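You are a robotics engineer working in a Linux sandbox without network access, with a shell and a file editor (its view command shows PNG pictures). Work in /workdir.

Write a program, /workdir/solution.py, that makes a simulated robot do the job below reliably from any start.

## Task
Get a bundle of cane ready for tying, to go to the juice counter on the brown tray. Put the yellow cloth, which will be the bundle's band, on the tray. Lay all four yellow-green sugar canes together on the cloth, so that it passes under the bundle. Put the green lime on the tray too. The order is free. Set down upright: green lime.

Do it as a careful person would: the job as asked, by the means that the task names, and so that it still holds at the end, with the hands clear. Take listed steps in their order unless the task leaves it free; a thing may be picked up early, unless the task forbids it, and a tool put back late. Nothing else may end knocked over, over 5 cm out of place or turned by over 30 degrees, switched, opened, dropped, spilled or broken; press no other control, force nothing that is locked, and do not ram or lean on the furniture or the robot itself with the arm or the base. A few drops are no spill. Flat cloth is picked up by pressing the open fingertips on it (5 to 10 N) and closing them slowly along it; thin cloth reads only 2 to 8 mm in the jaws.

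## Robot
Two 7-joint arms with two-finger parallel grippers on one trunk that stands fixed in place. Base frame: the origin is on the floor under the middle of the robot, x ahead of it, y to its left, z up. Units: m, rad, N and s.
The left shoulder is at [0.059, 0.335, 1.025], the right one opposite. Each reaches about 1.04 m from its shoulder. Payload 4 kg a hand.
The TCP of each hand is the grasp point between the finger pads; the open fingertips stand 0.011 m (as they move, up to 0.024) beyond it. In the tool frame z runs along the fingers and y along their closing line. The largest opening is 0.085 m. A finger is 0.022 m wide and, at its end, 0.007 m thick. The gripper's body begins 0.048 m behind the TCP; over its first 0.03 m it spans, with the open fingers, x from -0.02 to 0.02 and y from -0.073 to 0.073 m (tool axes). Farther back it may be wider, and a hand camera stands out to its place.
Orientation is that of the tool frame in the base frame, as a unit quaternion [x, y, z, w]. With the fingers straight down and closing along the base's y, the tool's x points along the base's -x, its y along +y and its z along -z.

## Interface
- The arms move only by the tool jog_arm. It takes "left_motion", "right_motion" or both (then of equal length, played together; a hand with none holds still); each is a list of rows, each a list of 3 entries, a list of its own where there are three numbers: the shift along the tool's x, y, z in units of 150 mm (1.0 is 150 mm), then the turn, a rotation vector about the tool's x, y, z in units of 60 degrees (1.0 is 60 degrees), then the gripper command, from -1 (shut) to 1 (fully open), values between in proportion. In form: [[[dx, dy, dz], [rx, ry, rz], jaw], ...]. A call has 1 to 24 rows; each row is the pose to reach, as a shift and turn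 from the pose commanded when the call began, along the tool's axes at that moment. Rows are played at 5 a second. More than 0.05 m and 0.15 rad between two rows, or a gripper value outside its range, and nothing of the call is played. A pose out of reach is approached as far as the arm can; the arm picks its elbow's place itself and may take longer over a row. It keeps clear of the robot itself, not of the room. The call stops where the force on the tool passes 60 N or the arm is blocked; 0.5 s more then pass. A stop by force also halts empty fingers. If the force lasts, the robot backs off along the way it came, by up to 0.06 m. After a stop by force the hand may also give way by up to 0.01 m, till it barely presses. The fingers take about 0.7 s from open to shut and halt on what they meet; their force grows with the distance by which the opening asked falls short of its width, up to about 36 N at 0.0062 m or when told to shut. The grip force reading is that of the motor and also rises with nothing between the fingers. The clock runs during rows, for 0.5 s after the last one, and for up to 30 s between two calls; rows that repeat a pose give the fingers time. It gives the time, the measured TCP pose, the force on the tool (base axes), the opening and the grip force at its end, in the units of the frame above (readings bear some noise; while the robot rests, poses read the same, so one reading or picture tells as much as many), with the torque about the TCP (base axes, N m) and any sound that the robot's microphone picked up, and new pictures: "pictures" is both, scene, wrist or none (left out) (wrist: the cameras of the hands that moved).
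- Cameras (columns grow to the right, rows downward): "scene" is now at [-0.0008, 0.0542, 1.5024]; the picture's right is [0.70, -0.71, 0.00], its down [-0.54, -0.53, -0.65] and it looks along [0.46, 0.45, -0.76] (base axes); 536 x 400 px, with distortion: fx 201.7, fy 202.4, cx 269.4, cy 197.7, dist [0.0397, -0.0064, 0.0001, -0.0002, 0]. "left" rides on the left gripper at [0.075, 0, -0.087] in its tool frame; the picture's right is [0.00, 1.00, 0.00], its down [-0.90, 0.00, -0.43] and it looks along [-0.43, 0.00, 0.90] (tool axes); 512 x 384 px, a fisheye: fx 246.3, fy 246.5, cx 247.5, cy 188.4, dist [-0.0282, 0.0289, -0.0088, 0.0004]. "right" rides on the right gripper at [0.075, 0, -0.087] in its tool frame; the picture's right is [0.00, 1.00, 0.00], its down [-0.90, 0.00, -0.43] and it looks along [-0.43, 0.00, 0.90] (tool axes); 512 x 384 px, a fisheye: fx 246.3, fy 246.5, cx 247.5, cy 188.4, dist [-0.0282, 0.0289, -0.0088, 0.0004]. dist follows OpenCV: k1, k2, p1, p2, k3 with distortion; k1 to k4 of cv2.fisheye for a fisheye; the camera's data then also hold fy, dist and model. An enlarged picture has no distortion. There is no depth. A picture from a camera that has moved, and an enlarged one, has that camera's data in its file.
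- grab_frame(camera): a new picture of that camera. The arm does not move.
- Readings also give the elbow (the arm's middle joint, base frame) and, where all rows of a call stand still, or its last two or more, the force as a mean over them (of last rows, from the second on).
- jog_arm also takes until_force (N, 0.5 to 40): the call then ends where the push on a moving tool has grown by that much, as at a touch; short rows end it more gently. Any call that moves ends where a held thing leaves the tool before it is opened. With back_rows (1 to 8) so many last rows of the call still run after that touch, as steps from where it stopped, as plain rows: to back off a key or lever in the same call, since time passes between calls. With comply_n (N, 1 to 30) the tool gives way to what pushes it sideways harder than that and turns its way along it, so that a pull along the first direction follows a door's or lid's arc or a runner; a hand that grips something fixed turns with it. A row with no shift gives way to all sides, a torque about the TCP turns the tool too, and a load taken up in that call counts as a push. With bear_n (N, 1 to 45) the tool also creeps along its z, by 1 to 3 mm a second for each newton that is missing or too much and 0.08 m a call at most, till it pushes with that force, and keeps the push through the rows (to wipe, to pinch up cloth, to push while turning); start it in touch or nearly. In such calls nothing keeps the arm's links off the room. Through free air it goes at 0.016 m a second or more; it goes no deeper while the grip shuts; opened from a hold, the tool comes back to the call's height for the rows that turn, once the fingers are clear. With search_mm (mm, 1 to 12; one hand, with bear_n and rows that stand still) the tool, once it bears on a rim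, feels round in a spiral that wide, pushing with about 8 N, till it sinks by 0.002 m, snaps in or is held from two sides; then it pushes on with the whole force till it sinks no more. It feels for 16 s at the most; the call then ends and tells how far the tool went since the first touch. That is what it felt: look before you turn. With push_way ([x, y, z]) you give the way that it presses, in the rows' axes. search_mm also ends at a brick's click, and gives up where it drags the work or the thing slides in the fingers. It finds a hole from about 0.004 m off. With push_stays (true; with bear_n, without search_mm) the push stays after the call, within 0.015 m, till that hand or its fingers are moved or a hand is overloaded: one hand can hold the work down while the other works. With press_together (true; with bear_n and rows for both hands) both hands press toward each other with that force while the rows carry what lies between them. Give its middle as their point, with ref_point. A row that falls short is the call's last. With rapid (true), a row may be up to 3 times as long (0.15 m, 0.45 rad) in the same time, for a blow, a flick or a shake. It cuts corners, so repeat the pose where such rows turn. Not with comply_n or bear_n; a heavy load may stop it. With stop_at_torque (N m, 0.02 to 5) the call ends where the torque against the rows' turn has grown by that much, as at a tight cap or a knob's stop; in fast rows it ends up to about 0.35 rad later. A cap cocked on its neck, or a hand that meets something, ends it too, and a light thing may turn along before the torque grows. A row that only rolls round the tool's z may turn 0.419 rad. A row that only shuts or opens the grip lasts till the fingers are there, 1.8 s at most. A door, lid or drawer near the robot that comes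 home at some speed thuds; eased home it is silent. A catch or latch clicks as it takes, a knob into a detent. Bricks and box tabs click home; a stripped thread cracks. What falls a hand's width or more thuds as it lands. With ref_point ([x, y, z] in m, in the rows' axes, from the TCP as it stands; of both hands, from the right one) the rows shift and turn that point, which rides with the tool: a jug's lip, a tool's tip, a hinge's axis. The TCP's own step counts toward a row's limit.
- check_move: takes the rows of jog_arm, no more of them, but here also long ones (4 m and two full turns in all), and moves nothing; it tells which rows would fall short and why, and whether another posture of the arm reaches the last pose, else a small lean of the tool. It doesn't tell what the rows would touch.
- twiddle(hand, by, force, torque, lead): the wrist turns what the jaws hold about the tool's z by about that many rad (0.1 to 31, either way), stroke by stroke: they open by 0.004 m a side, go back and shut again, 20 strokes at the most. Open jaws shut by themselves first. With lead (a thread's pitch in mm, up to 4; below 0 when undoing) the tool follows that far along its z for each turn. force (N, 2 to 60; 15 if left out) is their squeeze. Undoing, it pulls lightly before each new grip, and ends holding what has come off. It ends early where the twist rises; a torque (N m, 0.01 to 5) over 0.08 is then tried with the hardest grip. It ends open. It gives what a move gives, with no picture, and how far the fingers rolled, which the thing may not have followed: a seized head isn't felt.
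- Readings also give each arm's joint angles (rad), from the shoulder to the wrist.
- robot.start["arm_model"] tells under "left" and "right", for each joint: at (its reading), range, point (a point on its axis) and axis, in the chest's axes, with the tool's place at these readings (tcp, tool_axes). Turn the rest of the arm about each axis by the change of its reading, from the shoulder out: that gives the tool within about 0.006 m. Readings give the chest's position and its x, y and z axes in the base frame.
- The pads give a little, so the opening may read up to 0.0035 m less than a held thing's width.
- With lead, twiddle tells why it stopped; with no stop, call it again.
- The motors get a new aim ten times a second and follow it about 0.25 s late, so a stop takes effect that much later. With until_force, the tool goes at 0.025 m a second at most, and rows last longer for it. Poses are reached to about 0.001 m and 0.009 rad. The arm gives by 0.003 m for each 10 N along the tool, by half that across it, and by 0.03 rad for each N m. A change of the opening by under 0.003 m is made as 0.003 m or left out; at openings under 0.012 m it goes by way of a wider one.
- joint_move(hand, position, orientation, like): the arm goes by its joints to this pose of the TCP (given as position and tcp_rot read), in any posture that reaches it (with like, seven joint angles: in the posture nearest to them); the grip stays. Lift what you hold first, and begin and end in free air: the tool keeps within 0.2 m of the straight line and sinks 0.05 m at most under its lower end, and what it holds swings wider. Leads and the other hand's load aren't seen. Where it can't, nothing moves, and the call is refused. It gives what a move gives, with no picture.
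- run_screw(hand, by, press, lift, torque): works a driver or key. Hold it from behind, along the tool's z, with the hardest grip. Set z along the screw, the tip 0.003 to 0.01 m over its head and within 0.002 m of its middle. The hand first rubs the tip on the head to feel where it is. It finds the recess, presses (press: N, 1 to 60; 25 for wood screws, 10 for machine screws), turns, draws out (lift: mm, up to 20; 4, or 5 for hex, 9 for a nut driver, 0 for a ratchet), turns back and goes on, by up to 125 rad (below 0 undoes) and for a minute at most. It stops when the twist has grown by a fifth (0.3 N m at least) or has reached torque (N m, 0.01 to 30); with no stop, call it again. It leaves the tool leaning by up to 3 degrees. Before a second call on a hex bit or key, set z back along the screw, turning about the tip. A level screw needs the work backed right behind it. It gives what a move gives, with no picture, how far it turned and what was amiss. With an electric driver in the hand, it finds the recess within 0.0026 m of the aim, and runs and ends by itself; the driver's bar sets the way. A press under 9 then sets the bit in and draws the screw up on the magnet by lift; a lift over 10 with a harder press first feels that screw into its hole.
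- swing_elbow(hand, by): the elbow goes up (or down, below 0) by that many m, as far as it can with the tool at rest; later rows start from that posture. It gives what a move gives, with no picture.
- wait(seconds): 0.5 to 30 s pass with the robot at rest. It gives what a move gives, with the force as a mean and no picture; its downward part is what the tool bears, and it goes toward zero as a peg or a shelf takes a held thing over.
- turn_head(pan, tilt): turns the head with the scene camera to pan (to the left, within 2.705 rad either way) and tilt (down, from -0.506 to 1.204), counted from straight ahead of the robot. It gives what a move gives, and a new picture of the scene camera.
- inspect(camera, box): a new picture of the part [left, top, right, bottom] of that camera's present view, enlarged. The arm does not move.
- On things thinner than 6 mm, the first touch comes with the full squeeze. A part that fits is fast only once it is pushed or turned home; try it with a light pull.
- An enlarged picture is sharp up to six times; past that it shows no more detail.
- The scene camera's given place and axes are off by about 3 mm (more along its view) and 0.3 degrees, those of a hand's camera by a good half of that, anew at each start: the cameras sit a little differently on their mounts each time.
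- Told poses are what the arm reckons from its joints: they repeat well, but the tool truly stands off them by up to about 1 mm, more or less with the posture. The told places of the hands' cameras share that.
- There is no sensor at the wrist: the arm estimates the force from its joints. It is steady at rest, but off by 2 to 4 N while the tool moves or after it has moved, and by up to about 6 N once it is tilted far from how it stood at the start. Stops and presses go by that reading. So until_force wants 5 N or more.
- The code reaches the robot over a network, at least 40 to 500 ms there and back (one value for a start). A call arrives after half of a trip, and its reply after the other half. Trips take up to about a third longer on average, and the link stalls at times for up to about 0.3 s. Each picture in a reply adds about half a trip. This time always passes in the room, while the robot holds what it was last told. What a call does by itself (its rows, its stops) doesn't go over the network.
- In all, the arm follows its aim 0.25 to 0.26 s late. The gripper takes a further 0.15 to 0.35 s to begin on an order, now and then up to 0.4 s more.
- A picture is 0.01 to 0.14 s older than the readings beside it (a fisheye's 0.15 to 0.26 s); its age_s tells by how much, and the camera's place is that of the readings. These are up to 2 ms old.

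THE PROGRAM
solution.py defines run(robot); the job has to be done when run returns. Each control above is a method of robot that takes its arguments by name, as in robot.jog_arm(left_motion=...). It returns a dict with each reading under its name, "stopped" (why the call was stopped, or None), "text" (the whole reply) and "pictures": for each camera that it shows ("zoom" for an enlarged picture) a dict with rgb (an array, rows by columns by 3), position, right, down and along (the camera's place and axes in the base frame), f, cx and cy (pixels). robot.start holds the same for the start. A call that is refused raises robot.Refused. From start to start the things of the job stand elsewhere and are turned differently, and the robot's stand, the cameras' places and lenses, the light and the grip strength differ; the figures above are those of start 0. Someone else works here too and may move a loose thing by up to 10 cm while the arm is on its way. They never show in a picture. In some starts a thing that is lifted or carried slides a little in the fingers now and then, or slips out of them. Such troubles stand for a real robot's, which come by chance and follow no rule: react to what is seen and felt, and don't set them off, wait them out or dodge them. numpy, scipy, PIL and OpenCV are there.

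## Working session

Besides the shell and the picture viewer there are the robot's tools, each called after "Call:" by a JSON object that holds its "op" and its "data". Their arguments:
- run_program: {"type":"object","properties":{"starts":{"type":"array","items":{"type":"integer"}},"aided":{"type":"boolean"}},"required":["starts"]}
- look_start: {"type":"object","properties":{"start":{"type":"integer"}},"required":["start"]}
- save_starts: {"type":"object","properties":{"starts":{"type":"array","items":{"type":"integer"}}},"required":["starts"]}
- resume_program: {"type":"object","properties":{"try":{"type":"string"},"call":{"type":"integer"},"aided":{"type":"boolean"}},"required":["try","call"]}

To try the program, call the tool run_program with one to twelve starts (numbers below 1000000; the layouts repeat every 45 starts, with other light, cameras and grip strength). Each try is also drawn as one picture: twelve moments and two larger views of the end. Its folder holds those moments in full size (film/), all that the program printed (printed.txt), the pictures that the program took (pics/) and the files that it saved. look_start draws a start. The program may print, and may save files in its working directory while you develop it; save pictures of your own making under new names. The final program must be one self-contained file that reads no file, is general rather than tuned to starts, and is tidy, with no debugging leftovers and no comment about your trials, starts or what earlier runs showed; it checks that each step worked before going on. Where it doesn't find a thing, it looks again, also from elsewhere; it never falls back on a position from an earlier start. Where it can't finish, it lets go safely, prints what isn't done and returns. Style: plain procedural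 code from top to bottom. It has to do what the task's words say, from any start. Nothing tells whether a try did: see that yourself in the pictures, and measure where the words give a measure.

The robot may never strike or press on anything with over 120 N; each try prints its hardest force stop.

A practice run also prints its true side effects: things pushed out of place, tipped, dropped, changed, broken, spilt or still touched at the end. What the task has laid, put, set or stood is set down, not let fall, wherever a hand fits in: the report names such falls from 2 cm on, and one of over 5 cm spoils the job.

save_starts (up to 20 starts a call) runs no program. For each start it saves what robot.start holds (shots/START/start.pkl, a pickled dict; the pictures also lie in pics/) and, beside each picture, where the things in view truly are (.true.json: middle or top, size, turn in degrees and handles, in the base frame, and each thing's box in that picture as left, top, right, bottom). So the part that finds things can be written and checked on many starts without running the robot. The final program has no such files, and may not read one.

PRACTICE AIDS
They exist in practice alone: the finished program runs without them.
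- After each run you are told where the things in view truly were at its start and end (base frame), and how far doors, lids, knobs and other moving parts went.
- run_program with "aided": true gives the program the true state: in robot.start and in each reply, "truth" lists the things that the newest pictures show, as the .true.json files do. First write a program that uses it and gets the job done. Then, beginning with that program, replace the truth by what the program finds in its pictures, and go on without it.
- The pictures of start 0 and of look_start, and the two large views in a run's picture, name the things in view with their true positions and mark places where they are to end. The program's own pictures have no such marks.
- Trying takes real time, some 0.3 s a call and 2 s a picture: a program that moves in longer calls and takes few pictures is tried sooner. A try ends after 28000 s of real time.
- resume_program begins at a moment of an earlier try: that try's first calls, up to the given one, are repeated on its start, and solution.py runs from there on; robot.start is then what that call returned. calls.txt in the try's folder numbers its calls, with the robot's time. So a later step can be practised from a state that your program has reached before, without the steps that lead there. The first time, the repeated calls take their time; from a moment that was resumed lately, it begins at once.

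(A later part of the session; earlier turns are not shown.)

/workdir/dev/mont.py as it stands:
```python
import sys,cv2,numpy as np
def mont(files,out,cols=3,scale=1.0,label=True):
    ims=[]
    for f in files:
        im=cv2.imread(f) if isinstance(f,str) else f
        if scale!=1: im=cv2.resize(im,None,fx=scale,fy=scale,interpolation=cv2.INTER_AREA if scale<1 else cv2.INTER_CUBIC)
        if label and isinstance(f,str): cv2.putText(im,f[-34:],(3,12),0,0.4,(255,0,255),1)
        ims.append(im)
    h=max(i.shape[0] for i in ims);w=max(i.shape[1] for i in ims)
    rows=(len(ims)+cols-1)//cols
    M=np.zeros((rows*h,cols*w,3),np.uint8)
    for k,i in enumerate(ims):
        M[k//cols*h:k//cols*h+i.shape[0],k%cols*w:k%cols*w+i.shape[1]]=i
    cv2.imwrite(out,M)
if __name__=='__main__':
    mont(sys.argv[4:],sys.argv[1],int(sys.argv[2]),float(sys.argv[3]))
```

Call:
{"op": "run_program", "data": {"starts": [452,454,455,460,466,469,473,40,41,42,43,44], "aided": false}}

```text
start 452: the program ran to its end; ended at 325 s after 103 calls; force stops 0; side effects: none; picture: runs/041_start452/film.png
truly, at the start (base frame, m): yellow wiping cloth middle [0.598, -0.176, 0.901], its own corners [[0.6, -0.017, 0.901], [0.442, -0.167, 0.902], [0.593, -0.327, 0.901], [0.751, -0.177, 0.902]], 100% lying open; tray1 top [0.873, 0.134, 0.904], turned 47.0 degrees; sugar cane middle [0.559, -0.361, 0.914], turned -135.0 degrees; sugar cane middle [0.513, -0.407, 0.914], turned -135.0 degrees; sugar cane middle [0.467, -0.453, 0.914], turned -135.0 degrees; sugar cane middle [0.424, -0.495, 0.914], turned -135.0 degrees; green lime middle [0.805, -0.544, 0.926], turned 12.0 degrees; sanitiser dispenser button middle [0.713, -0.572, 1.345], slid to -0.0 (shut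 0.0, open 0.004)
truly, at the end (base frame, m): yellow wiping cloth middle [0.897, 0.097, 0.905], its own corners [[0.876, 0.244, 0.905], [0.753, 0.108, 0.906], [0.913, -0.043, 0.905], [1.036, 0.093, 0.907]], 88% lying open; tray1 top [0.873, 0.134, 0.904], turned 47.0 degrees; sugar cane middle [0.924, 0.128, 0.919], turned -135.0 degrees; sugar cane middle [0.904, 0.107, 0.919], turned -135.0 degrees; sugar cane middle [0.885, 0.086, 0.919], turned -135.0 degrees; sugar cane middle [0.865, 0.066, 0.919], turned -135.0 degrees; green lime middle [0.825, 0.284, 0.93], turned 113.0 degrees; sanitiser dispenser button middle [0.713, -0.572, 1.345], slid to -0.0 (shut 0.0, open 0.004)
truly, parts that move: sanitiser dispenser button slides from 0 (shut) to 4 (open) mm: -0 at the start, -0 to -0 on the way, -0 at the end; kitchen scale tare button slides from 0 (shut) to 2 (open) mm: -0 at the start, -0 to -0 on the way, -0 at the end; vegetable bench top drawer slides from 0 (shut) to 432 (open) mm: 0 at the start, 0 to 0 on the way, 0 at the end; spray bottle trigger turns from 0 (shut) to 20 (open) degrees: -0 at the start, -0 to -0 on the way, -0 at the end; salad spinner crank turns from 0 (shut) to 360 (open) degrees: 0 at the start, 0 to 0 on the way, 0 at the end; salad spinner basket turns from 0 (shut) to 360 (open) degrees: 0 at the start, 0 to 0 on the way, 0 at the end
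done

start 454: the program ran to its end; ended at 315 s after 121 calls; force stops 0; side effects: none; picture: runs/041_start454/film.png
truly, at the start (base frame, m): yellow wiping cloth middle [0.647, -0.002, 0.901], its own corners [[0.536, 0.113, 0.901], [0.531, -0.105, 0.902], [0.751, -0.112, 0.901], [0.756, 0.106, 0.902]], 100% lying open; tray1 top [0.623, 0.347, 0.904], turned -90.0 degrees; sugar cane middle [0.75, -0.16, 0.914], turned -90.0 degrees; sugar cane middle [0.75, -0.225, 0.914], turned -90.0 degrees; sugar cane middle [0.75, -0.29, 0.914], turned -90.0 degrees; sugar cane middle [0.75, -0.35, 0.914], turned -90.0 degrees; green lime middle [0.898, 0.088, 0.926], turned -49.0 degrees; serving tray middle [0.623, 0.347, 0.909], turned -90.0 degrees
truly, at the end (base frame, m): yellow wiping cloth middle [0.585, 0.35, 0.905], its own corners [[0.467, 0.439, 0.905], [0.474, 0.26, 0.906], [0.694, 0.261, 0.905], [0.683, 0.446, 0.906]], 87% lying open; tray1 top [0.623, 0.347, 0.904], turned -90.0 degrees; sugar cane middle [0.585, 0.396, 0.919], turned -90.0 degrees; sugar cane middle [0.586, 0.368, 0.919], turned -90.0 degrees; sugar cane middle [0.584, 0.338, 0.919], turned -90.0 degrees; sugar cane middle [0.587, 0.31, 0.919], turned -90.0 degrees; green lime middle [0.767, 0.425, 0.93], turned -24.0 degrees; washed lettuce middle [0.595, 0.73, 0.93], turned -109.0 degrees; side plate middle [0.595, 0.73, 0.91], turned 27.0 degrees; serving tray middle [0.623, 0.347, 0.909], turned -90.0 degrees
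truly, parts that move: kitchen scale tare button slides from 0 (shut) to 2 (open) mm: -0 at the start, -0 to -0 on the way, -0 at the end; vegetable bench top drawer slides from 0 (shut) to 432 (open) mm: 0 at the start, 0 to 0 on the way, 0 at the end; salad spinner crank turns from 0 (shut) to 360 (open) degrees: 0 at the start, 0 to 0 on the way, 0 at the end; vegetable bench middle drawer slides from 0 (shut) to 432 (open) mm: 0 at the start, 0 to 0 on the way, 0 at the end; spray bottle trigger turns from 0 (shut) to 20 (open) degrees: -0 at the start, -0 to -0 on the way, -0 at the end; sanitiser dispenser button slides from 0 (shut) to 4 (open) mm: -0 at the start, -0 to -0 on the way, -0 at the end; salad spinner basket turns from 0 (shut) to 360 (open) degrees: 0 at the start, 0 to 0 on the way, 0 at the end; salad spinner lid turns from 0 (shut) to 85 (open) degrees: -0 at the start, -0 to -0 on the way, -0 at the end
done

start 455: the program ran to its end; ended at 387 s after 134 calls; force stops 0; side effects: none; picture: runs/041_start455/film.png
truly, at the start (base frame, m): yellow wiping cloth middle [0.697, -0.052, 0.901], its own corners [[0.586, 0.062, 0.901], [0.581, -0.156, 0.902], [0.801, -0.162, 0.901], [0.806, 0.056, 0.902]], 100% lying open; tray1 top [0.671, 0.334, 0.904], turned 0.0 degrees; sugar cane middle [0.8, -0.21, 0.914], turned -90.0 degrees; sugar cane middle [0.8, -0.275, 0.914], turned -90.0 degrees; sugar cane middle [0.8, -0.34, 0.914], turned -90.0 degrees; sugar cane middle [0.8, -0.4, 0.914], turned -90.0 degrees; green lime middle [0.946, -0.083, 0.926], turned 34.0 degrees
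truly, at the end (base frame, m): yellow wiping cloth middle [0.671, 0.269, 0.905], its own corners [[0.557, 0.365, 0.905], [0.558, 0.183, 0.906], [0.778, 0.178, 0.905], [0.774, 0.361, 0.907]], 88% lying open; tray1 top [0.671, 0.334, 0.904], turned 0.0 degrees; sugar cane middle [0.67, 0.315, 0.92], turned -91.0 degrees; sugar cane middle [0.672, 0.286, 0.92], turned -91.0 degrees; sugar cane middle [0.671, 0.257, 0.919], turned -91.0 degrees; sugar cane middle [0.67, 0.228, 0.919], turned -91.0 degrees; green lime middle [0.716, 0.458, 0.93], turned 70.0 degrees; washed lettuce middle [0.645, 0.68, 0.93], turned -109.0 degrees; side plate middle [0.645, 0.68, 0.91], turned 27.0 degrees; serving tray middle [0.671, 0.334, 0.909], turned 0.0 degrees
truly, parts that move: kitchen scale tare button slides from 0 (shut) to 2 (open) mm: -0 at the start, -0 to -0 on the way, -0 at the end; vegetable bench top drawer slides from 0 (shut) to 432 (open) mm: 0 at the start, 0 to 0 on the way, 0 at the end; spray bottle trigger turns from 0 (shut) to 20 (open) degrees: -0 at the start, -0 to -0 on the way, -0 at the end; salad spinner crank turns from 0 (shut) to 360 (open) degrees: 0 at the start, 0 to 0 on the way, 0 at the end; vegetable bench middle drawer slides from 0 (shut) to 432 (open) mm: 0 at the start, 0 to 0 on the way, 0 at the end; sanitiser dispenser button slides from 0 (shut) to 4 (open) mm: -0 at the start, -0 to -0 on the way, -0 at the end; salad spinner basket turns from 0 (shut) to 360 (open) degrees: 0 at the start, 0 to 0 on the way, 0 at the end; salad spinner lid turns from 0 (shut) to 85 (open) degrees: -0 at the start, -0 to -0 on the way, -0 at the end
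done

start 460: the program ran to its end; ended at 345 s after 134 calls; force stops 0; side effects: none; picture: runs/041_start460/film.png
truly, at the start (base frame, m): yellow wiping cloth middle [0.647, -0.002, 0.901], its own corners [[0.536, 0.112, 0.901], [0.531, -0.106, 0.902], [0.751, -0.112, 0.901], [0.756, 0.106, 0.902]], 100% lying open; tray1 top [0.615, 0.354, 0.904], turned -2.0 degrees; sugar cane middle [0.75, -0.16, 0.914], turned -90.0 degrees; sugar cane middle [0.75, -0.225, 0.914], turned -90.0 degrees; sugar cane middle [0.75, -0.29, 0.914], turned -90.0 degrees; sugar cane middle [0.75, -0.35, 0.914], turned -90.0 degrees; green lime middle [0.981, -0.167, 0.926], turned -40.0 degrees; serving tray middle [0.615, 0.354, 0.909], turned -2.0 degrees
truly, at the end (base frame, m): yellow wiping cloth middle [0.615, 0.294, 0.905], its own corners [[0.502, 0.391, 0.905], [0.5, 0.21, 0.906], [0.719, 0.199, 0.905], [0.717, 0.39, 0.906]], 89% lying open; tray1 top [0.615, 0.354, 0.904], turned -2.0 degrees; sugar cane middle [0.618, 0.339, 0.919], turned -92.0 degrees; sugar cane middle [0.618, 0.31, 0.919], turned -92.0 degrees; sugar cane middle [0.615, 0.281, 0.919], turned -92.0 degrees; sugar cane middle [0.615, 0.253, 0.919], turned -92.0 degrees; green lime middle [0.661, 0.479, 0.93], turned 6.0 degrees; washed lettuce middle [0.595, 0.73, 0.93], turned -109.0 degrees; side plate middle [0.595, 0.73, 0.91], turned 27.0 degrees; serving tray middle [0.615, 0.354, 0.909], turned -2.0 degrees
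truly, parts that move: kitchen scale tare button slides from 0 (shut) to 2 (open) mm: -0 at the start, -0 to -0 on the way, -0 at the end; vegetable bench top drawer slides from 0 (shut) to 432 (open) mm: 0 at the start, 0 to 0 on the way, 0 at the end; spray bottle trigger turns from 0 (shut) to 20 (open) degrees: -0 at the start, -0 to -0 on the way, -0 at the end; salad spinner crank turns from 0 (shut) to 360 (open) degrees: 0 at the start, 0 to 0 on the way, 0 at the end; sanitiser dispenser button slides from 0 (shut) to 4 (open) mm: -0 at the start, -0 to -0 on the way, -0 at the end; salad spinner basket turns from 0 (shut) to 360 (open) degrees: 0 at the start, 0 to 0 on the way, 0 at the end; salad spinner lid turns from 0 (shut) to 85 (open) degrees: -0 at the start, -0 to -0 on the way, -0 at the end
the lime is not where it was; looking again
done

start 466: the program ran to its end; ended at 401 s after 133 calls; force stops 0; side effects: none; picture: runs/041_start466/film.png
truly, at the start (base frame, m): yellow wiping cloth middle [0.647, -0.002, 0.901], its own corners [[0.536, 0.112, 0.901], [0.531, -0.106, 0.902], [0.751, -0.112, 0.901], [0.756, 0.106, 0.902]], 100% lying open; tray1 top [0.648, 0.35, 0.904], turned 0.0 degrees; sugar cane middle [0.75, -0.16, 0.914], turned -90.0 degrees; sugar cane middle [0.75, -0.225, 0.914], turned -90.0 degrees; sugar cane middle [0.75, -0.29, 0.914], turned -90.0 degrees; sugar cane middle [0.75, -0.35, 0.914], turned -90.0 degrees; green lime middle [0.936, -0.091, 0.926], turned -176.0 degrees; serving tray middle [0.648, 0.35, 0.909], turned 0.0 degrees
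truly, at the end (base frame, m): yellow wiping cloth middle [0.65, 0.288, 0.905], its own corners [[0.536, 0.386, 0.905], [0.536, 0.195, 0.906], [0.756, 0.191, 0.905], [0.756, 0.381, 0.907]], 91% lying open; tray1 top [0.648, 0.35, 0.904], turned 0.0 degrees; sugar cane middle [0.649, 0.336, 0.92], turned -91.0 degrees; sugar cane middle [0.648, 0.307, 0.919], turned -91.0 degrees; sugar cane middle [0.65, 0.278, 0.919], turned -91.0 degrees; sugar cane middle [0.651, 0.25, 0.919], turned -91.0 degrees; green lime middle [0.692, 0.478, 0.93], turned -110.0 degrees; washed lettuce middle [0.595, 0.73, 0.93], turned -109.0 degrees; side plate middle [0.595, 0.73, 0.91], turned 27.0 degrees; serving tray middle [0.648, 0.35, 0.909], turned 0.0 degrees
truly, parts that move: kitchen scale tare button slides from 0 (shut) to 2 (open) mm: -0 at the start, -0 to -0 on the way, -0 at the end; vegetable bench top drawer slides from 0 (shut) to 432 (open) mm: 0 at the start, 0 to 0 on the way, 0 at the end; salad spinner crank turns from 0 (shut) to 360 (open) degrees: 0 at the start, 0 to 0 on the way, 0 at the end; vegetable bench middle drawer slides from 0 (shut) to 432 (open) mm: 0 at the start, 0 to 0 on the way, 0 at the end; spray bottle trigger turns from 0 (shut) to 20 (open) degrees: -0 at the start, -0 to -0 on the way, -0 at the end; sanitiser dispenser button slides from 0 (shut) to 4 (open) mm: -0 at the start, -0 to -0 on the way, -0 at the end; salad spinner basket turns from 0 (shut) to 360 (open) degrees: 0 at the start, 0 to 0 on the way, 0 at the end; salad spinner lid turns from 0 (shut) to 85 (open) degrees: -0 at the start, -0 to -0 on the way, -0 at the end
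done

start 469: the program ran to its end; ended at 308 s after 118 calls; force stops 0; side effects: none; picture: runs/041_start469/film.png
truly, at the start (base frame, m): yellow wiping cloth middle [0.697, 0.048, 0.901], its own corners [[0.586, 0.162, 0.901], [0.581, -0.056, 0.902], [0.801, -0.062, 0.901], [0.806, 0.156, 0.902]], 100% lying open; tray1 top [0.71, 0.39, 0.904], turned 180.0 degrees; sugar cane middle [0.8, -0.11, 0.914], turned -90.0 degrees; sugar cane middle [0.8, -0.175, 0.914], turned -90.0 degrees; sugar cane middle [0.8, -0.24, 0.914], turned -90.0 degrees; sugar cane middle [0.8, -0.3, 0.914], turned -90.0 degrees; green lime middle [0.932, 0.082, 0.926], turned 164.0 degrees
truly, at the end (base frame, m): yellow wiping cloth middle [0.71, 0.327, 0.905], its own corners [[0.594, 0.423, 0.905], [0.598, 0.238, 0.906], [0.818, 0.234, 0.905], [0.811, 0.425, 0.906]], 90% lying open; tray1 top [0.71, 0.39, 0.904], turned 180.0 degrees; sugar cane middle [0.709, 0.371, 0.919], turned -91.0 degrees; sugar cane middle [0.711, 0.342, 0.919], turned -91.0 degrees; sugar cane middle [0.711, 0.314, 0.919], turned -91.0 degrees; sugar cane middle [0.711, 0.285, 0.919], turned -91.0 degrees; green lime middle [0.757, 0.516, 0.93], turned -165.0 degrees; washed lettuce middle [0.645, 0.78, 0.93], turned -109.0 degrees; side plate middle [0.645, 0.78, 0.91], turned 27.0 degrees; serving tray middle [0.71, 0.39, 0.909], turned 180.0 degrees
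truly, parts that move: kitchen scale tare button slides from 0 (shut) to 2 (open) mm: -0 at the start, -0 to -0 on the way, -0 at the end; vegetable bench top drawer slides from 0 (shut) to 432 (open) mm: 0 at the start, 0 to 0 on the way, 0 at the end; salad spinner crank turns from 0 (shut) to 360 (open) degrees: 0 at the start, 0 to 0 on the way, 0 at the end; spray bottle trigger turns from 0 (shut) to 20 (open) degrees: -0 at the start, -0 to -0 on the way, -0 at the end; sanitiser dispenser button slides from 0 (shut) to 4 (open) mm: -0 at the start, -0 to -0 on the way, -0 at the end; salad spinner basket turns from 0 (shut) to 360 (open) degrees: 0 at the start, 0 to 0 on the way, 0 at the end; salad spinner lid turns from 0 (shut) to 85 (open) degrees: -0 at the start, -0 to -0 on the way, -0 at the end
done

start 473: the program ran to its end; ended at 343 s after 124 calls; force stops 0; side effects: none; picture: runs/041_start473/film.png
truly, at the start (base frame, m): yellow wiping cloth middle [0.647, -0.002, 0.901], its own corners [[0.536, 0.112, 0.901], [0.531, -0.106, 0.902], [0.751, -0.112, 0.901], [0.756, 0.106, 0.902]], 100% lying open; tray1 top [0.66, 0.34, 0.904], turned 180.0 degrees; sugar cane middle [0.75, -0.16, 0.914], turned -90.0 degrees; sugar cane middle [0.75, -0.225, 0.914], turned -90.0 degrees; sugar cane middle [0.75, -0.29, 0.914], turned -90.0 degrees; sugar cane middle [0.75, -0.35, 0.914], turned -90.0 degrees; green lime middle [0.834, -0.044, 0.926], turned -79.0 degrees; serving tray middle [0.66, 0.34, 0.909], turned 180.0 degrees
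truly, at the end (base frame, m): yellow wiping cloth middle [0.662, 0.288, 0.905], its own corners [[0.544, 0.384, 0.905], [0.553, 0.191, 0.906], [0.773, 0.2, 0.905], [0.759, 0.391, 0.905]], 91% lying open; tray1 top [0.66, 0.34, 0.904], turned 180.0 degrees; sugar cane middle [0.662, 0.332, 0.919], turned -89.0 degrees; sugar cane middle [0.663, 0.303, 0.919], turned -89.0 degrees; sugar cane middle [0.662, 0.274, 0.919], turned -89.0 degrees; sugar cane middle [0.664, 0.246, 0.919], turned -89.0 degrees; green lime middle [0.706, 0.466, 0.93], turned -42.0 degrees; washed lettuce middle [0.595, 0.73, 0.93], turned -109.0 degrees; side plate middle [0.595, 0.73, 0.91], turned 27.0 degrees; serving tray middle [0.66, 0.34, 0.909], turned 180.0 degrees
truly, parts that move: kitchen scale tare button slides from 0 (shut) to 2 (open) mm: -0 at the start, -0 to -0 on the way, -0 at the end; vegetable bench top drawer slides from 0 (shut) to 432 (open) mm: 0 at the start, 0 to 0 on the way, 0 at the end; salad spinner crank turns from 0 (shut) to 360 (open) degrees: 0 at the start, 0 to 0 on the way, 0 at the end; spray bottle trigger turns from 0 (shut) to 20 (open) degrees: -0 at the start, -0 to -0 on the way, -0 at the end; sanitiser dispenser button slides from 0 (shut) to 4 (open) mm: -0 at the start, -0 to -0 on the way, -0 at the end; salad spinner basket turns from 0 (shut) to 360 (open) degrees: 0 at the start, 0 to 0 on the way, 0 at the end; salad spinner lid turns from 0 (shut) to 85 (open) degrees: -0 at the start, -0 to -0 on the way, -0 at the end
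done

start 40: the program ran to its end; ended at 360 s after 126 calls; force stops 0; side effects: none; picture: runs/041_start40/film.png
truly, at the start (base frame, m): yellow wiping cloth middle [0.647, -0.052, 0.901], its own corners [[0.536, 0.062, 0.901], [0.531, -0.156, 0.902], [0.751, -0.162, 0.901], [0.756, 0.056, 0.902]], 100% lying open; tray1 top [0.615, 0.291, 0.904], turned 173.0 degrees; sugar cane middle [0.75, -0.21, 0.914], turned -90.0 degrees; sugar cane middle [0.75, -0.275, 0.914], turned -90.0 degrees; sugar cane middle [0.75, -0.34, 0.914], turned -90.0 degrees; sugar cane middle [0.75, -0.4, 0.914], turned -90.0 degrees; green lime middle [0.828, -0.144, 0.926], turned -96.0 degrees; serving tray middle [0.615, 0.291, 0.909], turned 173.0 degrees
truly, at the end (base frame, m): yellow wiping cloth middle [0.606, 0.226, 0.905], its own corners [[0.5, 0.332, 0.905], [0.484, 0.148, 0.906], [0.703, 0.12, 0.905], [0.718, 0.313, 0.905]], 90% lying open; tray1 top [0.615, 0.291, 0.904], turned 173.0 degrees; sugar cane middle [0.614, 0.269, 0.919], turned -97.0 degrees; sugar cane middle [0.61, 0.241, 0.919], turned -97.0 degrees; sugar cane middle [0.607, 0.211, 0.919], turned -97.0 degrees; sugar cane middle [0.606, 0.183, 0.919], turned -97.0 degrees; green lime middle [0.675, 0.411, 0.93], turned -110.0 degrees; washed lettuce middle [0.595, 0.68, 0.93], turned -109.0 degrees; side plate middle [0.595, 0.68, 0.91], turned 27.0 degrees; serving tray middle [0.615, 0.291, 0.909], turned 173.0 degrees
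truly, parts that move: kitchen scale tare button slides from 0 (shut) to 2 (open) mm: -0 at the start, -0 to -0 on the way, -0 at the end; vegetable bench top drawer slides from 0 (shut) to 432 (open) mm: 0 at the start, 0 to 0 on the way, 0 at the end; vegetable bench door turns from 0 (shut) to 95 (open) degrees: 0 at the start, 0 to 0 on the way, 0 at the end; salad spinner crank turns from 0 (shut) to 360 (open) degrees: 0 at the start, 0 to 0 on the way, 0 at the end; sanitiser dispenser button slides from 0 (shut) to 4 (open) mm: -0 at the start, -0 to -0 on the way, -0 at the end; spray bottle trigger turns from 0 (shut) to 20 (open) degrees: -0 at the start, -0 to -0 on the way, -0 at the end; salad spinner basket turns from 0 (shut) to 360 (open) degrees: 0 at the start, 0 to 0 on the way, 0 at the end; salad spinner lid turns from 0 (shut) to 85 (open) degrees: -0 at the start, -0 to -0 on the way, -0 at the end
the lime is not where it was; looking again
done

start 41: the program ran to its end; ended at 317 s after 124 calls; force stops 0; side effects: none; picture: runs/041_start41/film.png
truly, at the start (base frame, m): yellow wiping cloth middle [0.647, -0.002, 0.901], its own corners [[0.536, 0.112, 0.901], [0.531, -0.106, 0.902], [0.751, -0.112, 0.901], [0.756, 0.106, 0.902]], 100% lying open; tray1 top [0.66, 0.34, 0.904], turned 180.0 degrees; sugar cane middle [0.75, -0.16, 0.914], turned -90.0 degrees; sugar cane middle [0.75, -0.225, 0.914], turned -90.0 degrees; sugar cane middle [0.75, -0.29, 0.914], turned -90.0 degrees; sugar cane middle [0.75, -0.35, 0.914], turned -90.0 degrees; green lime middle [0.89, 0.016, 0.926], turned -62.0 degrees
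truly, at the end (base frame, m): yellow wiping cloth middle [0.663, 0.276, 0.905], its own corners [[0.547, 0.37, 0.905], [0.55, 0.185, 0.906], [0.77, 0.184, 0.905], [0.764, 0.374, 0.906]], 90% lying open; tray1 top [0.66, 0.34, 0.904], turned 180.0 degrees; sugar cane middle [0.661, 0.319, 0.919], turned -91.0 degrees; sugar cane middle [0.662, 0.29, 0.919], turned -91.0 degrees; sugar cane middle [0.662, 0.262, 0.92], turned -91.0 degrees; sugar cane middle [0.663, 0.233, 0.919], turned -91.0 degrees; green lime middle [0.705, 0.466, 0.93], turned -29.0 degrees; washed lettuce middle [0.595, 0.73, 0.93], turned -109.0 degrees; side plate middle [0.595, 0.73, 0.91], turned 27.0 degrees; serving tray middle [0.66, 0.34, 0.909], turned 180.0 degrees
truly, parts that move: kitchen scale tare button slides from 0 (shut) to 2 (open) mm: -0 at the start, -0 to -0 on the way, -0 at the end; vegetable bench top drawer slides from 0 (shut) to 432 (open) mm: 0 at the start, 0 to 0 on the way, 0 at the end; salad spinner crank turns from 0 (shut) to 360 (open) degrees: 0 at the start, 0 to 0 on the way, 0 at the end; spray bottle trigger turns from 0 (shut) to 20 (open) degrees: -0 at the start, -0 to -0 on the way, -0 at the end; sanitiser dispenser button slides from 0 (shut) to 4 (open) mm: -0 at the start, -0 to -0 on the way, -0 at the end; salad spinner basket turns from 0 (shut) to 360 (open) degrees: 0 at the start, 0 to 0 on the way, 0 at the end; salad spinner lid turns from 0 (shut) to 85 (open) degrees: -0 at the start, -0 to -0 on the way, -0 at the end
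done

start 42: the program ran to its end; ended at 312 s after 122 calls; force stops 0; side effects: none; picture: runs/041_start42/film.png
truly, at the start (base frame, m): yellow wiping cloth middle [0.647, -0.002, 0.901], its own corners [[0.536, 0.112, 0.901], [0.531, -0.106, 0.902], [0.751, -0.112, 0.901], [0.756, 0.106, 0.902]], 100% lying open; tray1 top [0.66, 0.34, 0.904], turned 180.0 degrees; sugar cane middle [0.75, -0.16, 0.914], turned -90.0 degrees; sugar cane middle [0.75, -0.225, 0.914], turned -90.0 degrees; sugar cane middle [0.75, -0.29, 0.914], turned -90.0 degrees; sugar cane middle [0.75, -0.35, 0.914], turned -90.0 degrees; green lime middle [0.869, 0.133, 0.926], turned -6.0 degrees
truly, at the end (base frame, m): yellow wiping cloth middle [0.661, 0.269, 0.906], its own corners [[0.544, 0.357, 0.905], [0.55, 0.183, 0.906], [0.77, 0.182, 0.905], [0.761, 0.363, 0.905]], 85% lying open; tray1 top [0.66, 0.34, 0.904], turned 180.0 degrees; sugar cane middle [0.662, 0.308, 0.919], turned -90.0 degrees; sugar cane middle [0.66, 0.279, 0.919], turned -90.0 degrees; sugar cane middle [0.663, 0.25, 0.919], turned -90.0 degrees; sugar cane middle [0.663, 0.221, 0.919], turned -90.0 degrees; green lime middle [0.706, 0.462, 0.93], turned 19.0 degrees; washed lettuce middle [0.595, 0.73, 0.93], turned -109.0 degrees; side plate middle [0.595, 0.73, 0.91], turned 27.0 degrees; serving tray middle [0.66, 0.34, 0.909], turned 180.0 degrees
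truly, parts that move: kitchen scale tare button slides from 0 (shut) to 2 (open) mm: -0 at the start, -0 to -0 on the way, -0 at the end; vegetable bench top drawer slides from 0 (shut) to 432 (open) mm: 0 at the start, 0 to 0 on the way, 0 at the end; spray bottle trigger turns from 0 (shut) to 20 (open) degrees: -0 at the start, -0 to -0 on the way, -0 at the end; salad spinner crank turns from 0 (shut) to 360 (open) degrees: 0 at the start, 0 to 0 on the way, 0 at the end; salad spinner basket turns from 0 (shut) to 360 (open) degrees: 0 at the start, 0 to 0 on the way, 0 at the end; salad spinner lid turns from 0 (shut) to 85 (open) degrees: -0 at the start, -0 to -0 on the way, -0 at the end; sanitiser dispenser button slides from 0 (shut) to 4 (open) mm: -0 at the start, -0 to -0 on the way, -0 at the end
done

start 43: the program ran to its end; ended at 402 s after 133 calls; force stops 0; side effects: none; picture: runs/041_start43/film.png
truly, at the start (base frame, m): yellow wiping cloth middle [0.697, -0.002, 0.901], its own corners [[0.586, 0.112, 0.901], [0.581, -0.106, 0.902], [0.801, -0.112, 0.901], [0.806, 0.106, 0.902]], 100% lying open; tray1 top [0.665, 0.36, 0.904], turned -173.0 degrees; sugar cane middle [0.8, -0.16, 0.914], turned -90.0 degrees; sugar cane middle [0.8, -0.225, 0.914], turned -90.0 degrees; sugar cane middle [0.8, -0.29, 0.914], turned -90.0 degrees; sugar cane middle [0.8, -0.35, 0.914], turned -90.0 degrees; green lime middle [1.005, -0.069, 0.926], turned -52.0 degrees; serving tray middle [0.665, 0.36, 0.909], turned -173.0 degrees
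truly, at the end (base frame, m): yellow wiping cloth middle [0.672, 0.296, 0.905], its own corners [[0.544, 0.374, 0.905], [0.571, 0.194, 0.906], [0.79, 0.217, 0.905], [0.757, 0.405, 0.905]], 89% lying open; tray1 top [0.665, 0.36, 0.904], turned -173.0 degrees; sugar cane middle [0.669, 0.34, 0.919], turned -83.0 degrees; sugar cane middle [0.674, 0.311, 0.919], turned -83.0 degrees; sugar cane middle [0.676, 0.283, 0.919], turned -83.0 degrees; sugar cane middle [0.679, 0.254, 0.919], turned -83.0 degrees; green lime middle [0.689, 0.487, 0.93], turned -17.0 degrees; washed lettuce middle [0.645, 0.73, 0.93], turned -109.0 degrees; side plate middle [0.645, 0.73, 0.91], turned 27.0 degrees; serving tray middle [0.665, 0.36, 0.909], turned -173.0 degrees
truly, parts that move: kitchen scale tare button slides from 0 (shut) to 2 (open) mm: -0 at the start, -0 to -0 on the way, -0 at the end; vegetable bench top drawer slides from 0 (shut) to 432 (open) mm: 0 at the start, 0 to 0 on the way, 0 at the end; spray bottle trigger turns from 0 (shut) to 20 (open) degrees: -0 at the start, -0 to -0 on the way, -0 at the end; salad spinner crank turns from 0 (shut) to 360 (open) degrees: 0 at the start, 0 to 0 on the way, 0 at the end; sanitiser dispenser button slides from 0 (shut) to 4 (open) mm: -0 at the start, -0 to -0 on the way, -0 at the end; salad spinner basket turns from 0 (shut) to 360 (open) degrees: 0 at the start, 0 to 0 on the way, 0 at the end; salad spinner lid turns from 0 (shut) to 85 (open) degrees: -0 at the start, -0 to -0 on the way, -0 at the end
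done

start 44: the program ran to its end; ended at 344 s after 135 calls; force stops 0; side effects: none; picture: runs/041_start44/film.png
truly, at the start (base frame, m): yellow wiping cloth middle [0.697, -0.052, 0.901], its own corners [[0.586, 0.063, 0.901], [0.581, -0.155, 0.902], [0.801, -0.162, 0.901], [0.806, 0.056, 0.902]], 100% lying open; tray1 top [0.707, 0.278, 0.904], turned 178.0 degrees; sugar cane middle [0.8, -0.21, 0.914], turned -90.0 degrees; sugar cane middle [0.8, -0.275, 0.914], turned -90.0 degrees; sugar cane middle [0.8, -0.34, 0.914], turned -90.0 degrees; sugar cane middle [0.8, -0.4, 0.914], turned -90.0 degrees; green lime middle [0.859, 0.019, 0.926], turned 91.0 degrees
truly, at the end (base frame, m): yellow wiping cloth middle [0.706, 0.196, 0.905], its own corners [[0.596, 0.294, 0.905], [0.593, 0.108, 0.906], [0.811, 0.102, 0.905], [0.806, 0.287, 0.905]], 86% lying open; tray1 top [0.707, 0.278, 0.904], turned 178.0 degrees; sugar cane middle [0.709, 0.241, 0.92], turned -90.0 degrees; sugar cane middle [0.71, 0.212, 0.919], turned -90.0 degrees; sugar cane middle [0.708, 0.183, 0.919], turned -90.0 degrees; sugar cane middle [0.709, 0.154, 0.919], turned -90.0 degrees; green lime middle [0.75, 0.401, 0.93], turned 144.0 degrees; washed lettuce middle [0.645, 0.68, 0.93], turned -109.0 degrees; side plate middle [0.645, 0.68, 0.91], turned 27.0 degrees; serving tray middle [0.707, 0.278, 0.909], turned 178.0 degrees
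truly, parts that move: kitchen scale tare button slides from 0 (shut) to 2 (open) mm: -0 at the start, -0 to -0 on the way, -0 at the end; vegetable bench top drawer slides from 0 (shut) to 432 (open) mm: 0 at the start, 0 to 0 on the way, 0 at the end; spray bottle trigger turns from 0 (shut) to 20 (open) degrees: -0 at the start, -0 to -0 on the way, -0 at the end; salad spinner crank turns from 0 (shut) to 360 (open) degrees: 0 at the start, 0 to 0 on the way, 0 at the end; salad spinner basket turns from 0 (shut) to 360 (open) degrees: 0 at the start, 0 to 0 on the way, 0 at the end; sanitiser dispenser button slides from 0 (shut) to 4 (open) mm: -0 at the start, -0 to -0 on the way, -0 at the end; salad spinner lid turns from 0 (shut) to 85 (open) degrees: -0 at the start, -0 to -0 on the way, -0 at the end
done
```

```bash
cd /workdir; ls runs/041_start44 runs/041_start44/film | head -40; python3 - <<'E'
import glob,sys,cv2; sys.path.insert(0,'dev')
from mont import mont
ims=[]
for s in (452,454,455,460,466,469,473,40,41,42,43,44):
    f=sorted(glob.glob(f'runs/041_start{s}/pics/*_left.png'))[-1]
    im=cv2.imread(f)[20:330,50:450].copy(); cv2.putText(im,str(s),(5,20),0,0.7,(255,255,255),2); ims.append(im)
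mont(ims,'/tmp/m.png',4,1.0,False)
E
```

```text
runs/041_start44:
calls.txt
film
film.png
pics
printed.txt
solution.py

runs/041_start44/film:
00_0s.png
01_15s.png
02_42s.png
03_61s.png
04_89s.png
05_107s.png
06_136s.png
07_164s.png
08_207s.png
09_242s.png
10_303s.png
11_344s.png
```

View /tmp/m.png

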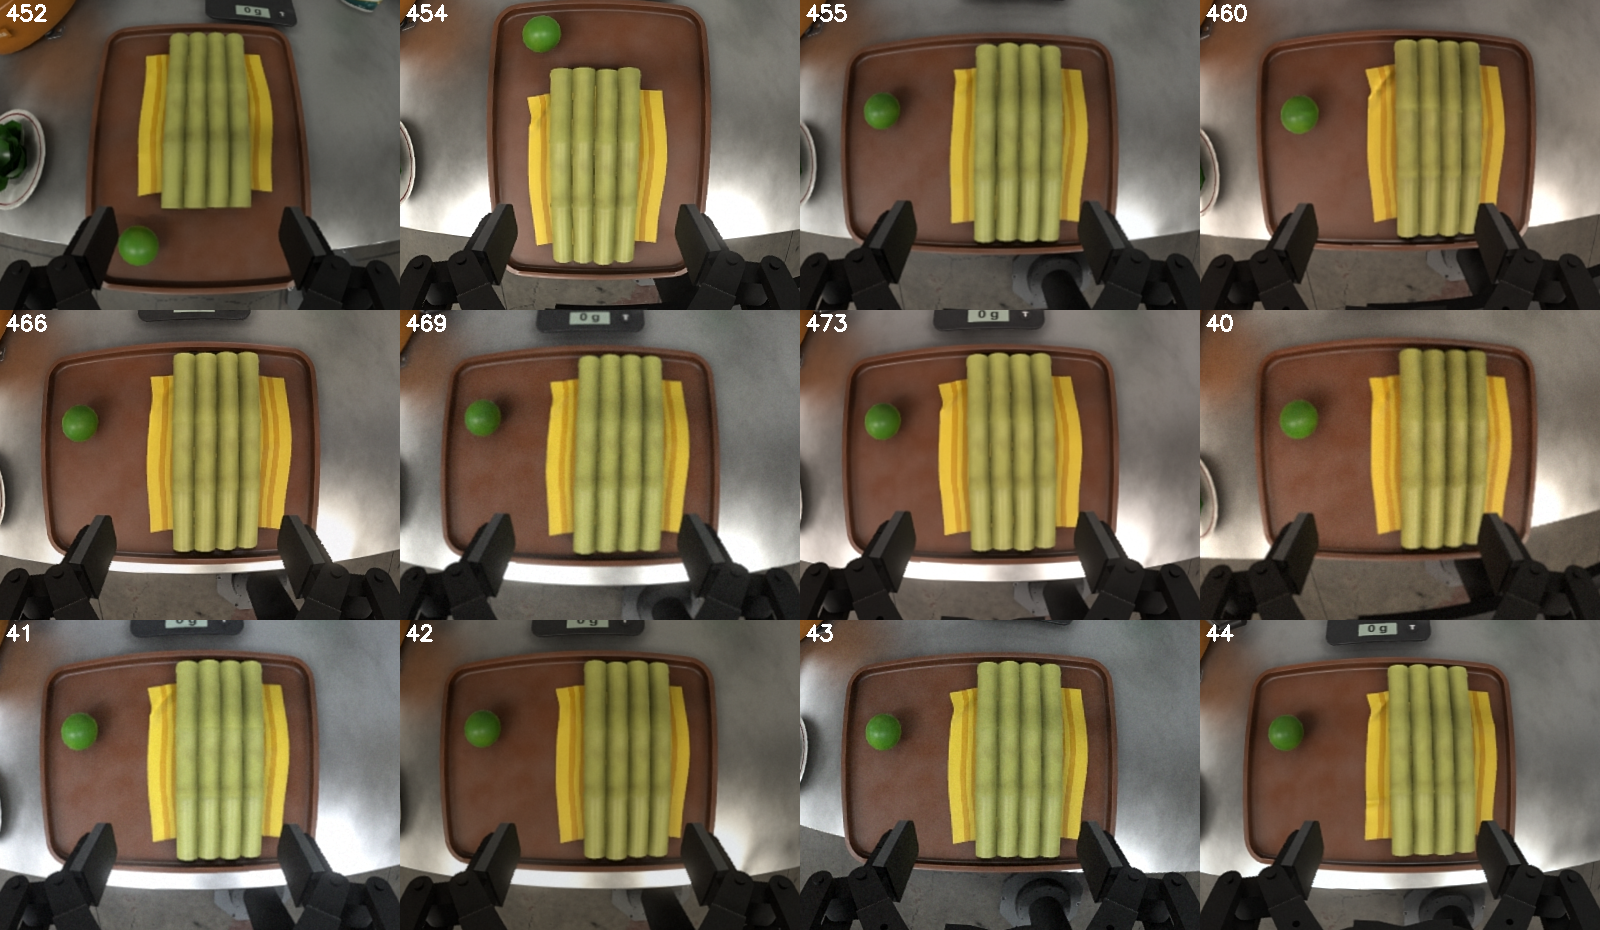

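View /workdir/runs/041_start44/film.png

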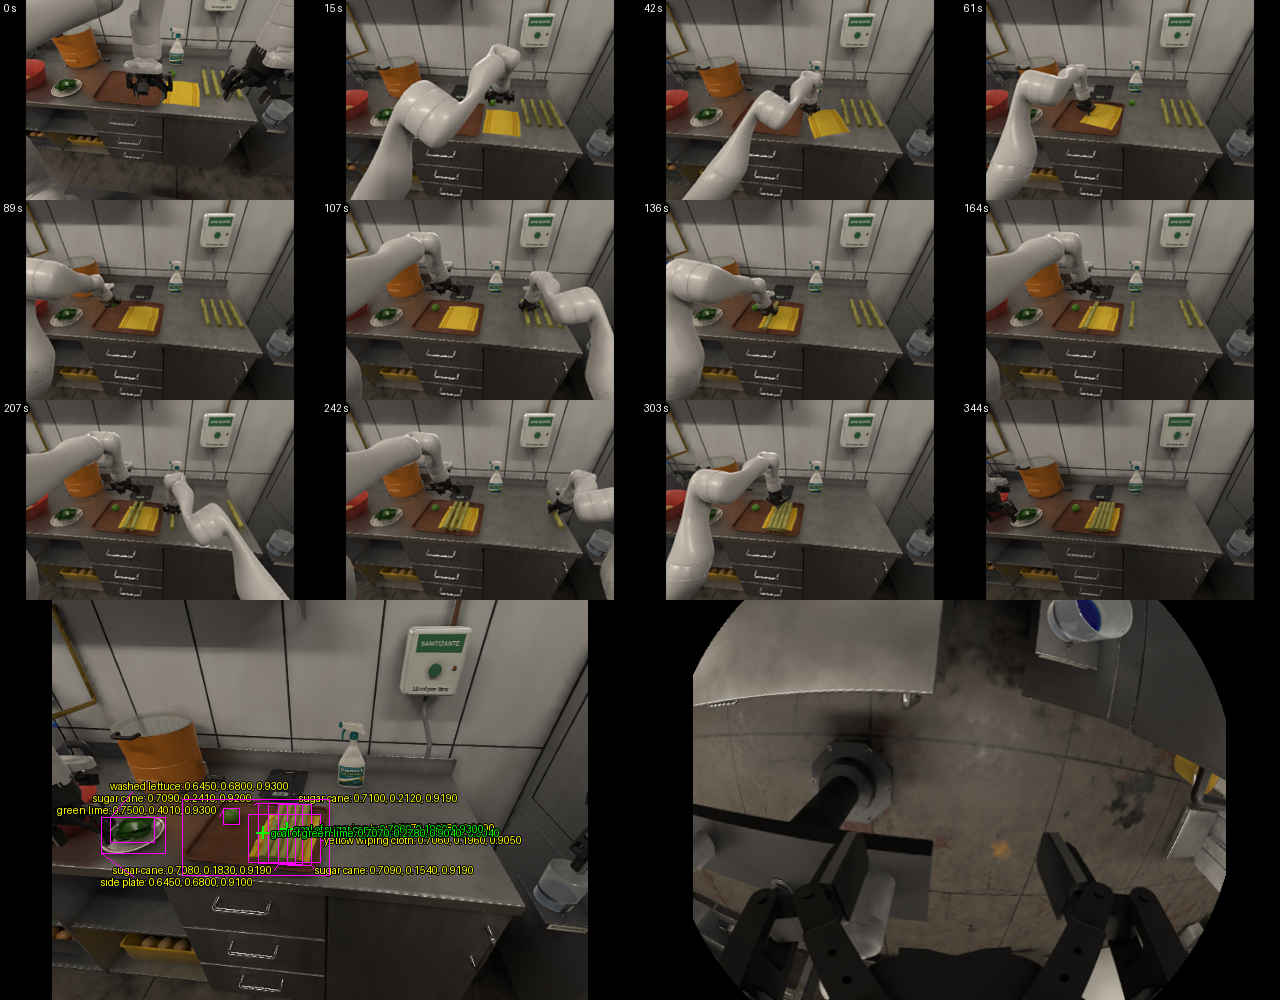

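```bash
cd /workdir; cmp solution.py runs/041_start44/solution.py && echo same; cp solution.py dev/solution_041.py; head -3 runs/041_start40/calls.txt | cut -c1-200; for s in 40 460; do echo == $s; grep -n "turn_head" runs/041_start$s/calls.txt | cut -c1-100; ls runs/041_start$s/pics/*.png | xargs -n1 basename | tr '\n' ' '; echo; done; grep -il "thud\|left the tool" runs/041_*/calls.txt runs/041_*/printed.txt
```

```text
same
1 5.5 s jog_arm
2 6.8 s jog_arm
3 8.3 s turn_head
== 40
3:3 8.3 s turn_head
39:39 117.3 s turn_head
000_left.png 000_right.png 000_scene.png 004_scene.png 005_left.png 006_left.png 012_left.png 014_left.png 015_left.png 024_left.png 025_left.png 031_left.png 037_left.png 039_right.png 040_right.png 050_left.png 050_right.png 052_left.png 053_left.png 056_scene.png 057_left.png 058_left.png 060_left.png 069_left.png 070_right.png 072_right.png 081_left.png 081_right.png 082_left.png 084_left.png 092_left.png 093_right.png 095_right.png 103_left.png 103_right.png 104_left.png 106_left.png 114_left.png 115_right.png 116_right.png 125_left.png 125_right.png 126_left.png 127_left.png 135_left.png 146_left.png 147_left.png 148_left.png 156_left.png 157_left.png 158_left.png 160_left.png 161_left.png 
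== 460
3:3 7.8 s turn_head
61:61 162.1 s turn_head
000_left.png 000_right.png 000_scene.png 004_scene.png 005_left.png 006_left.png 012_left.png 014_left.png 015_left.png 024_left.png 025_left.png 031_left.png 036_left.png 038_right.png 039_right.png 049_left.png 049_right.png 051_left.png 052_left.png 062_left.png 063_right.png 065_right.png 074_left.png 074_right.png 075_right.png 077_right.png 082_left.png 084_scene.png 085_left.png 086_left.png 087_left.png 101_left.png 102_left.png 103_left.png 112_left.png 113_right.png 114_right.png 122_left.png 122_right.png 124_left.png 125_left.png 133_left.png 134_right.png 135_right.png 143_left.png 143_right.png 144_left.png 146_left.png 153_left.png 164_left.png 165_left.png 166_left.png 167_left.png 168_left.png 
```

```bash
cd /workdir; a=runs/041_start40/pics; b=runs/041_start460/pics; python3 dev/mont.py /tmp/m.png 4 0.75 $a/004_scene.png $a/052_left.png $a/053_left.png $a/056_scene.png $b/004_scene.png $b/075_right.png $b/077_right.png $b/084_scene.png
```

```text
(no output)
```

View /tmp/m.png

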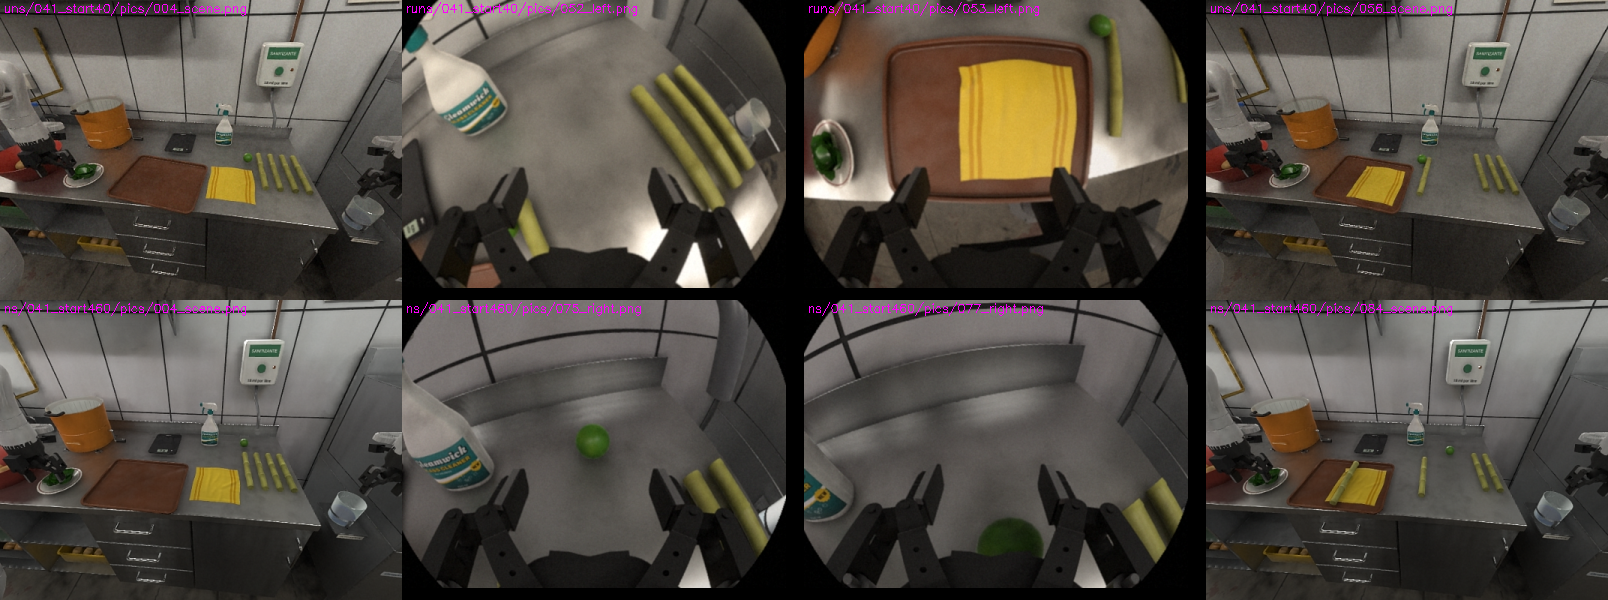

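```bash
cd /workdir; a=runs/041_start40/pics; python3 dev/mont.py /tmp/m.png 3 1.0 $a/037_left.png $a/039_right.png $a/040_right.png $a/050_left.png $a/050_right.png $a/058_left.png; sed -n 24,42p runs/041_start40/calls.txt | tr '\n' ';'
```

```text
24 73.2 s jog_arm;25 76.5 s jog_arm;26 79.0 s jog_arm;27 83.0 s jog_arm;28 85.7 s jog_arm;29 87.6 s jog_arm;30 91.0 s jog_arm;31 92.6 s jog_arm;32 96.1 s jog_arm;33 98.9 s jog_arm;34 100.5 s jog_arm;35 104.7 s jog_arm;36 108.9 s jog_arm;37 112.4 s jog_arm;38 116.0 s jog_arm;39 117.3 s turn_head;40 121.3 s jog_arm;41 125.8 s jog_arm;42 128.2 s jog_arm;
```

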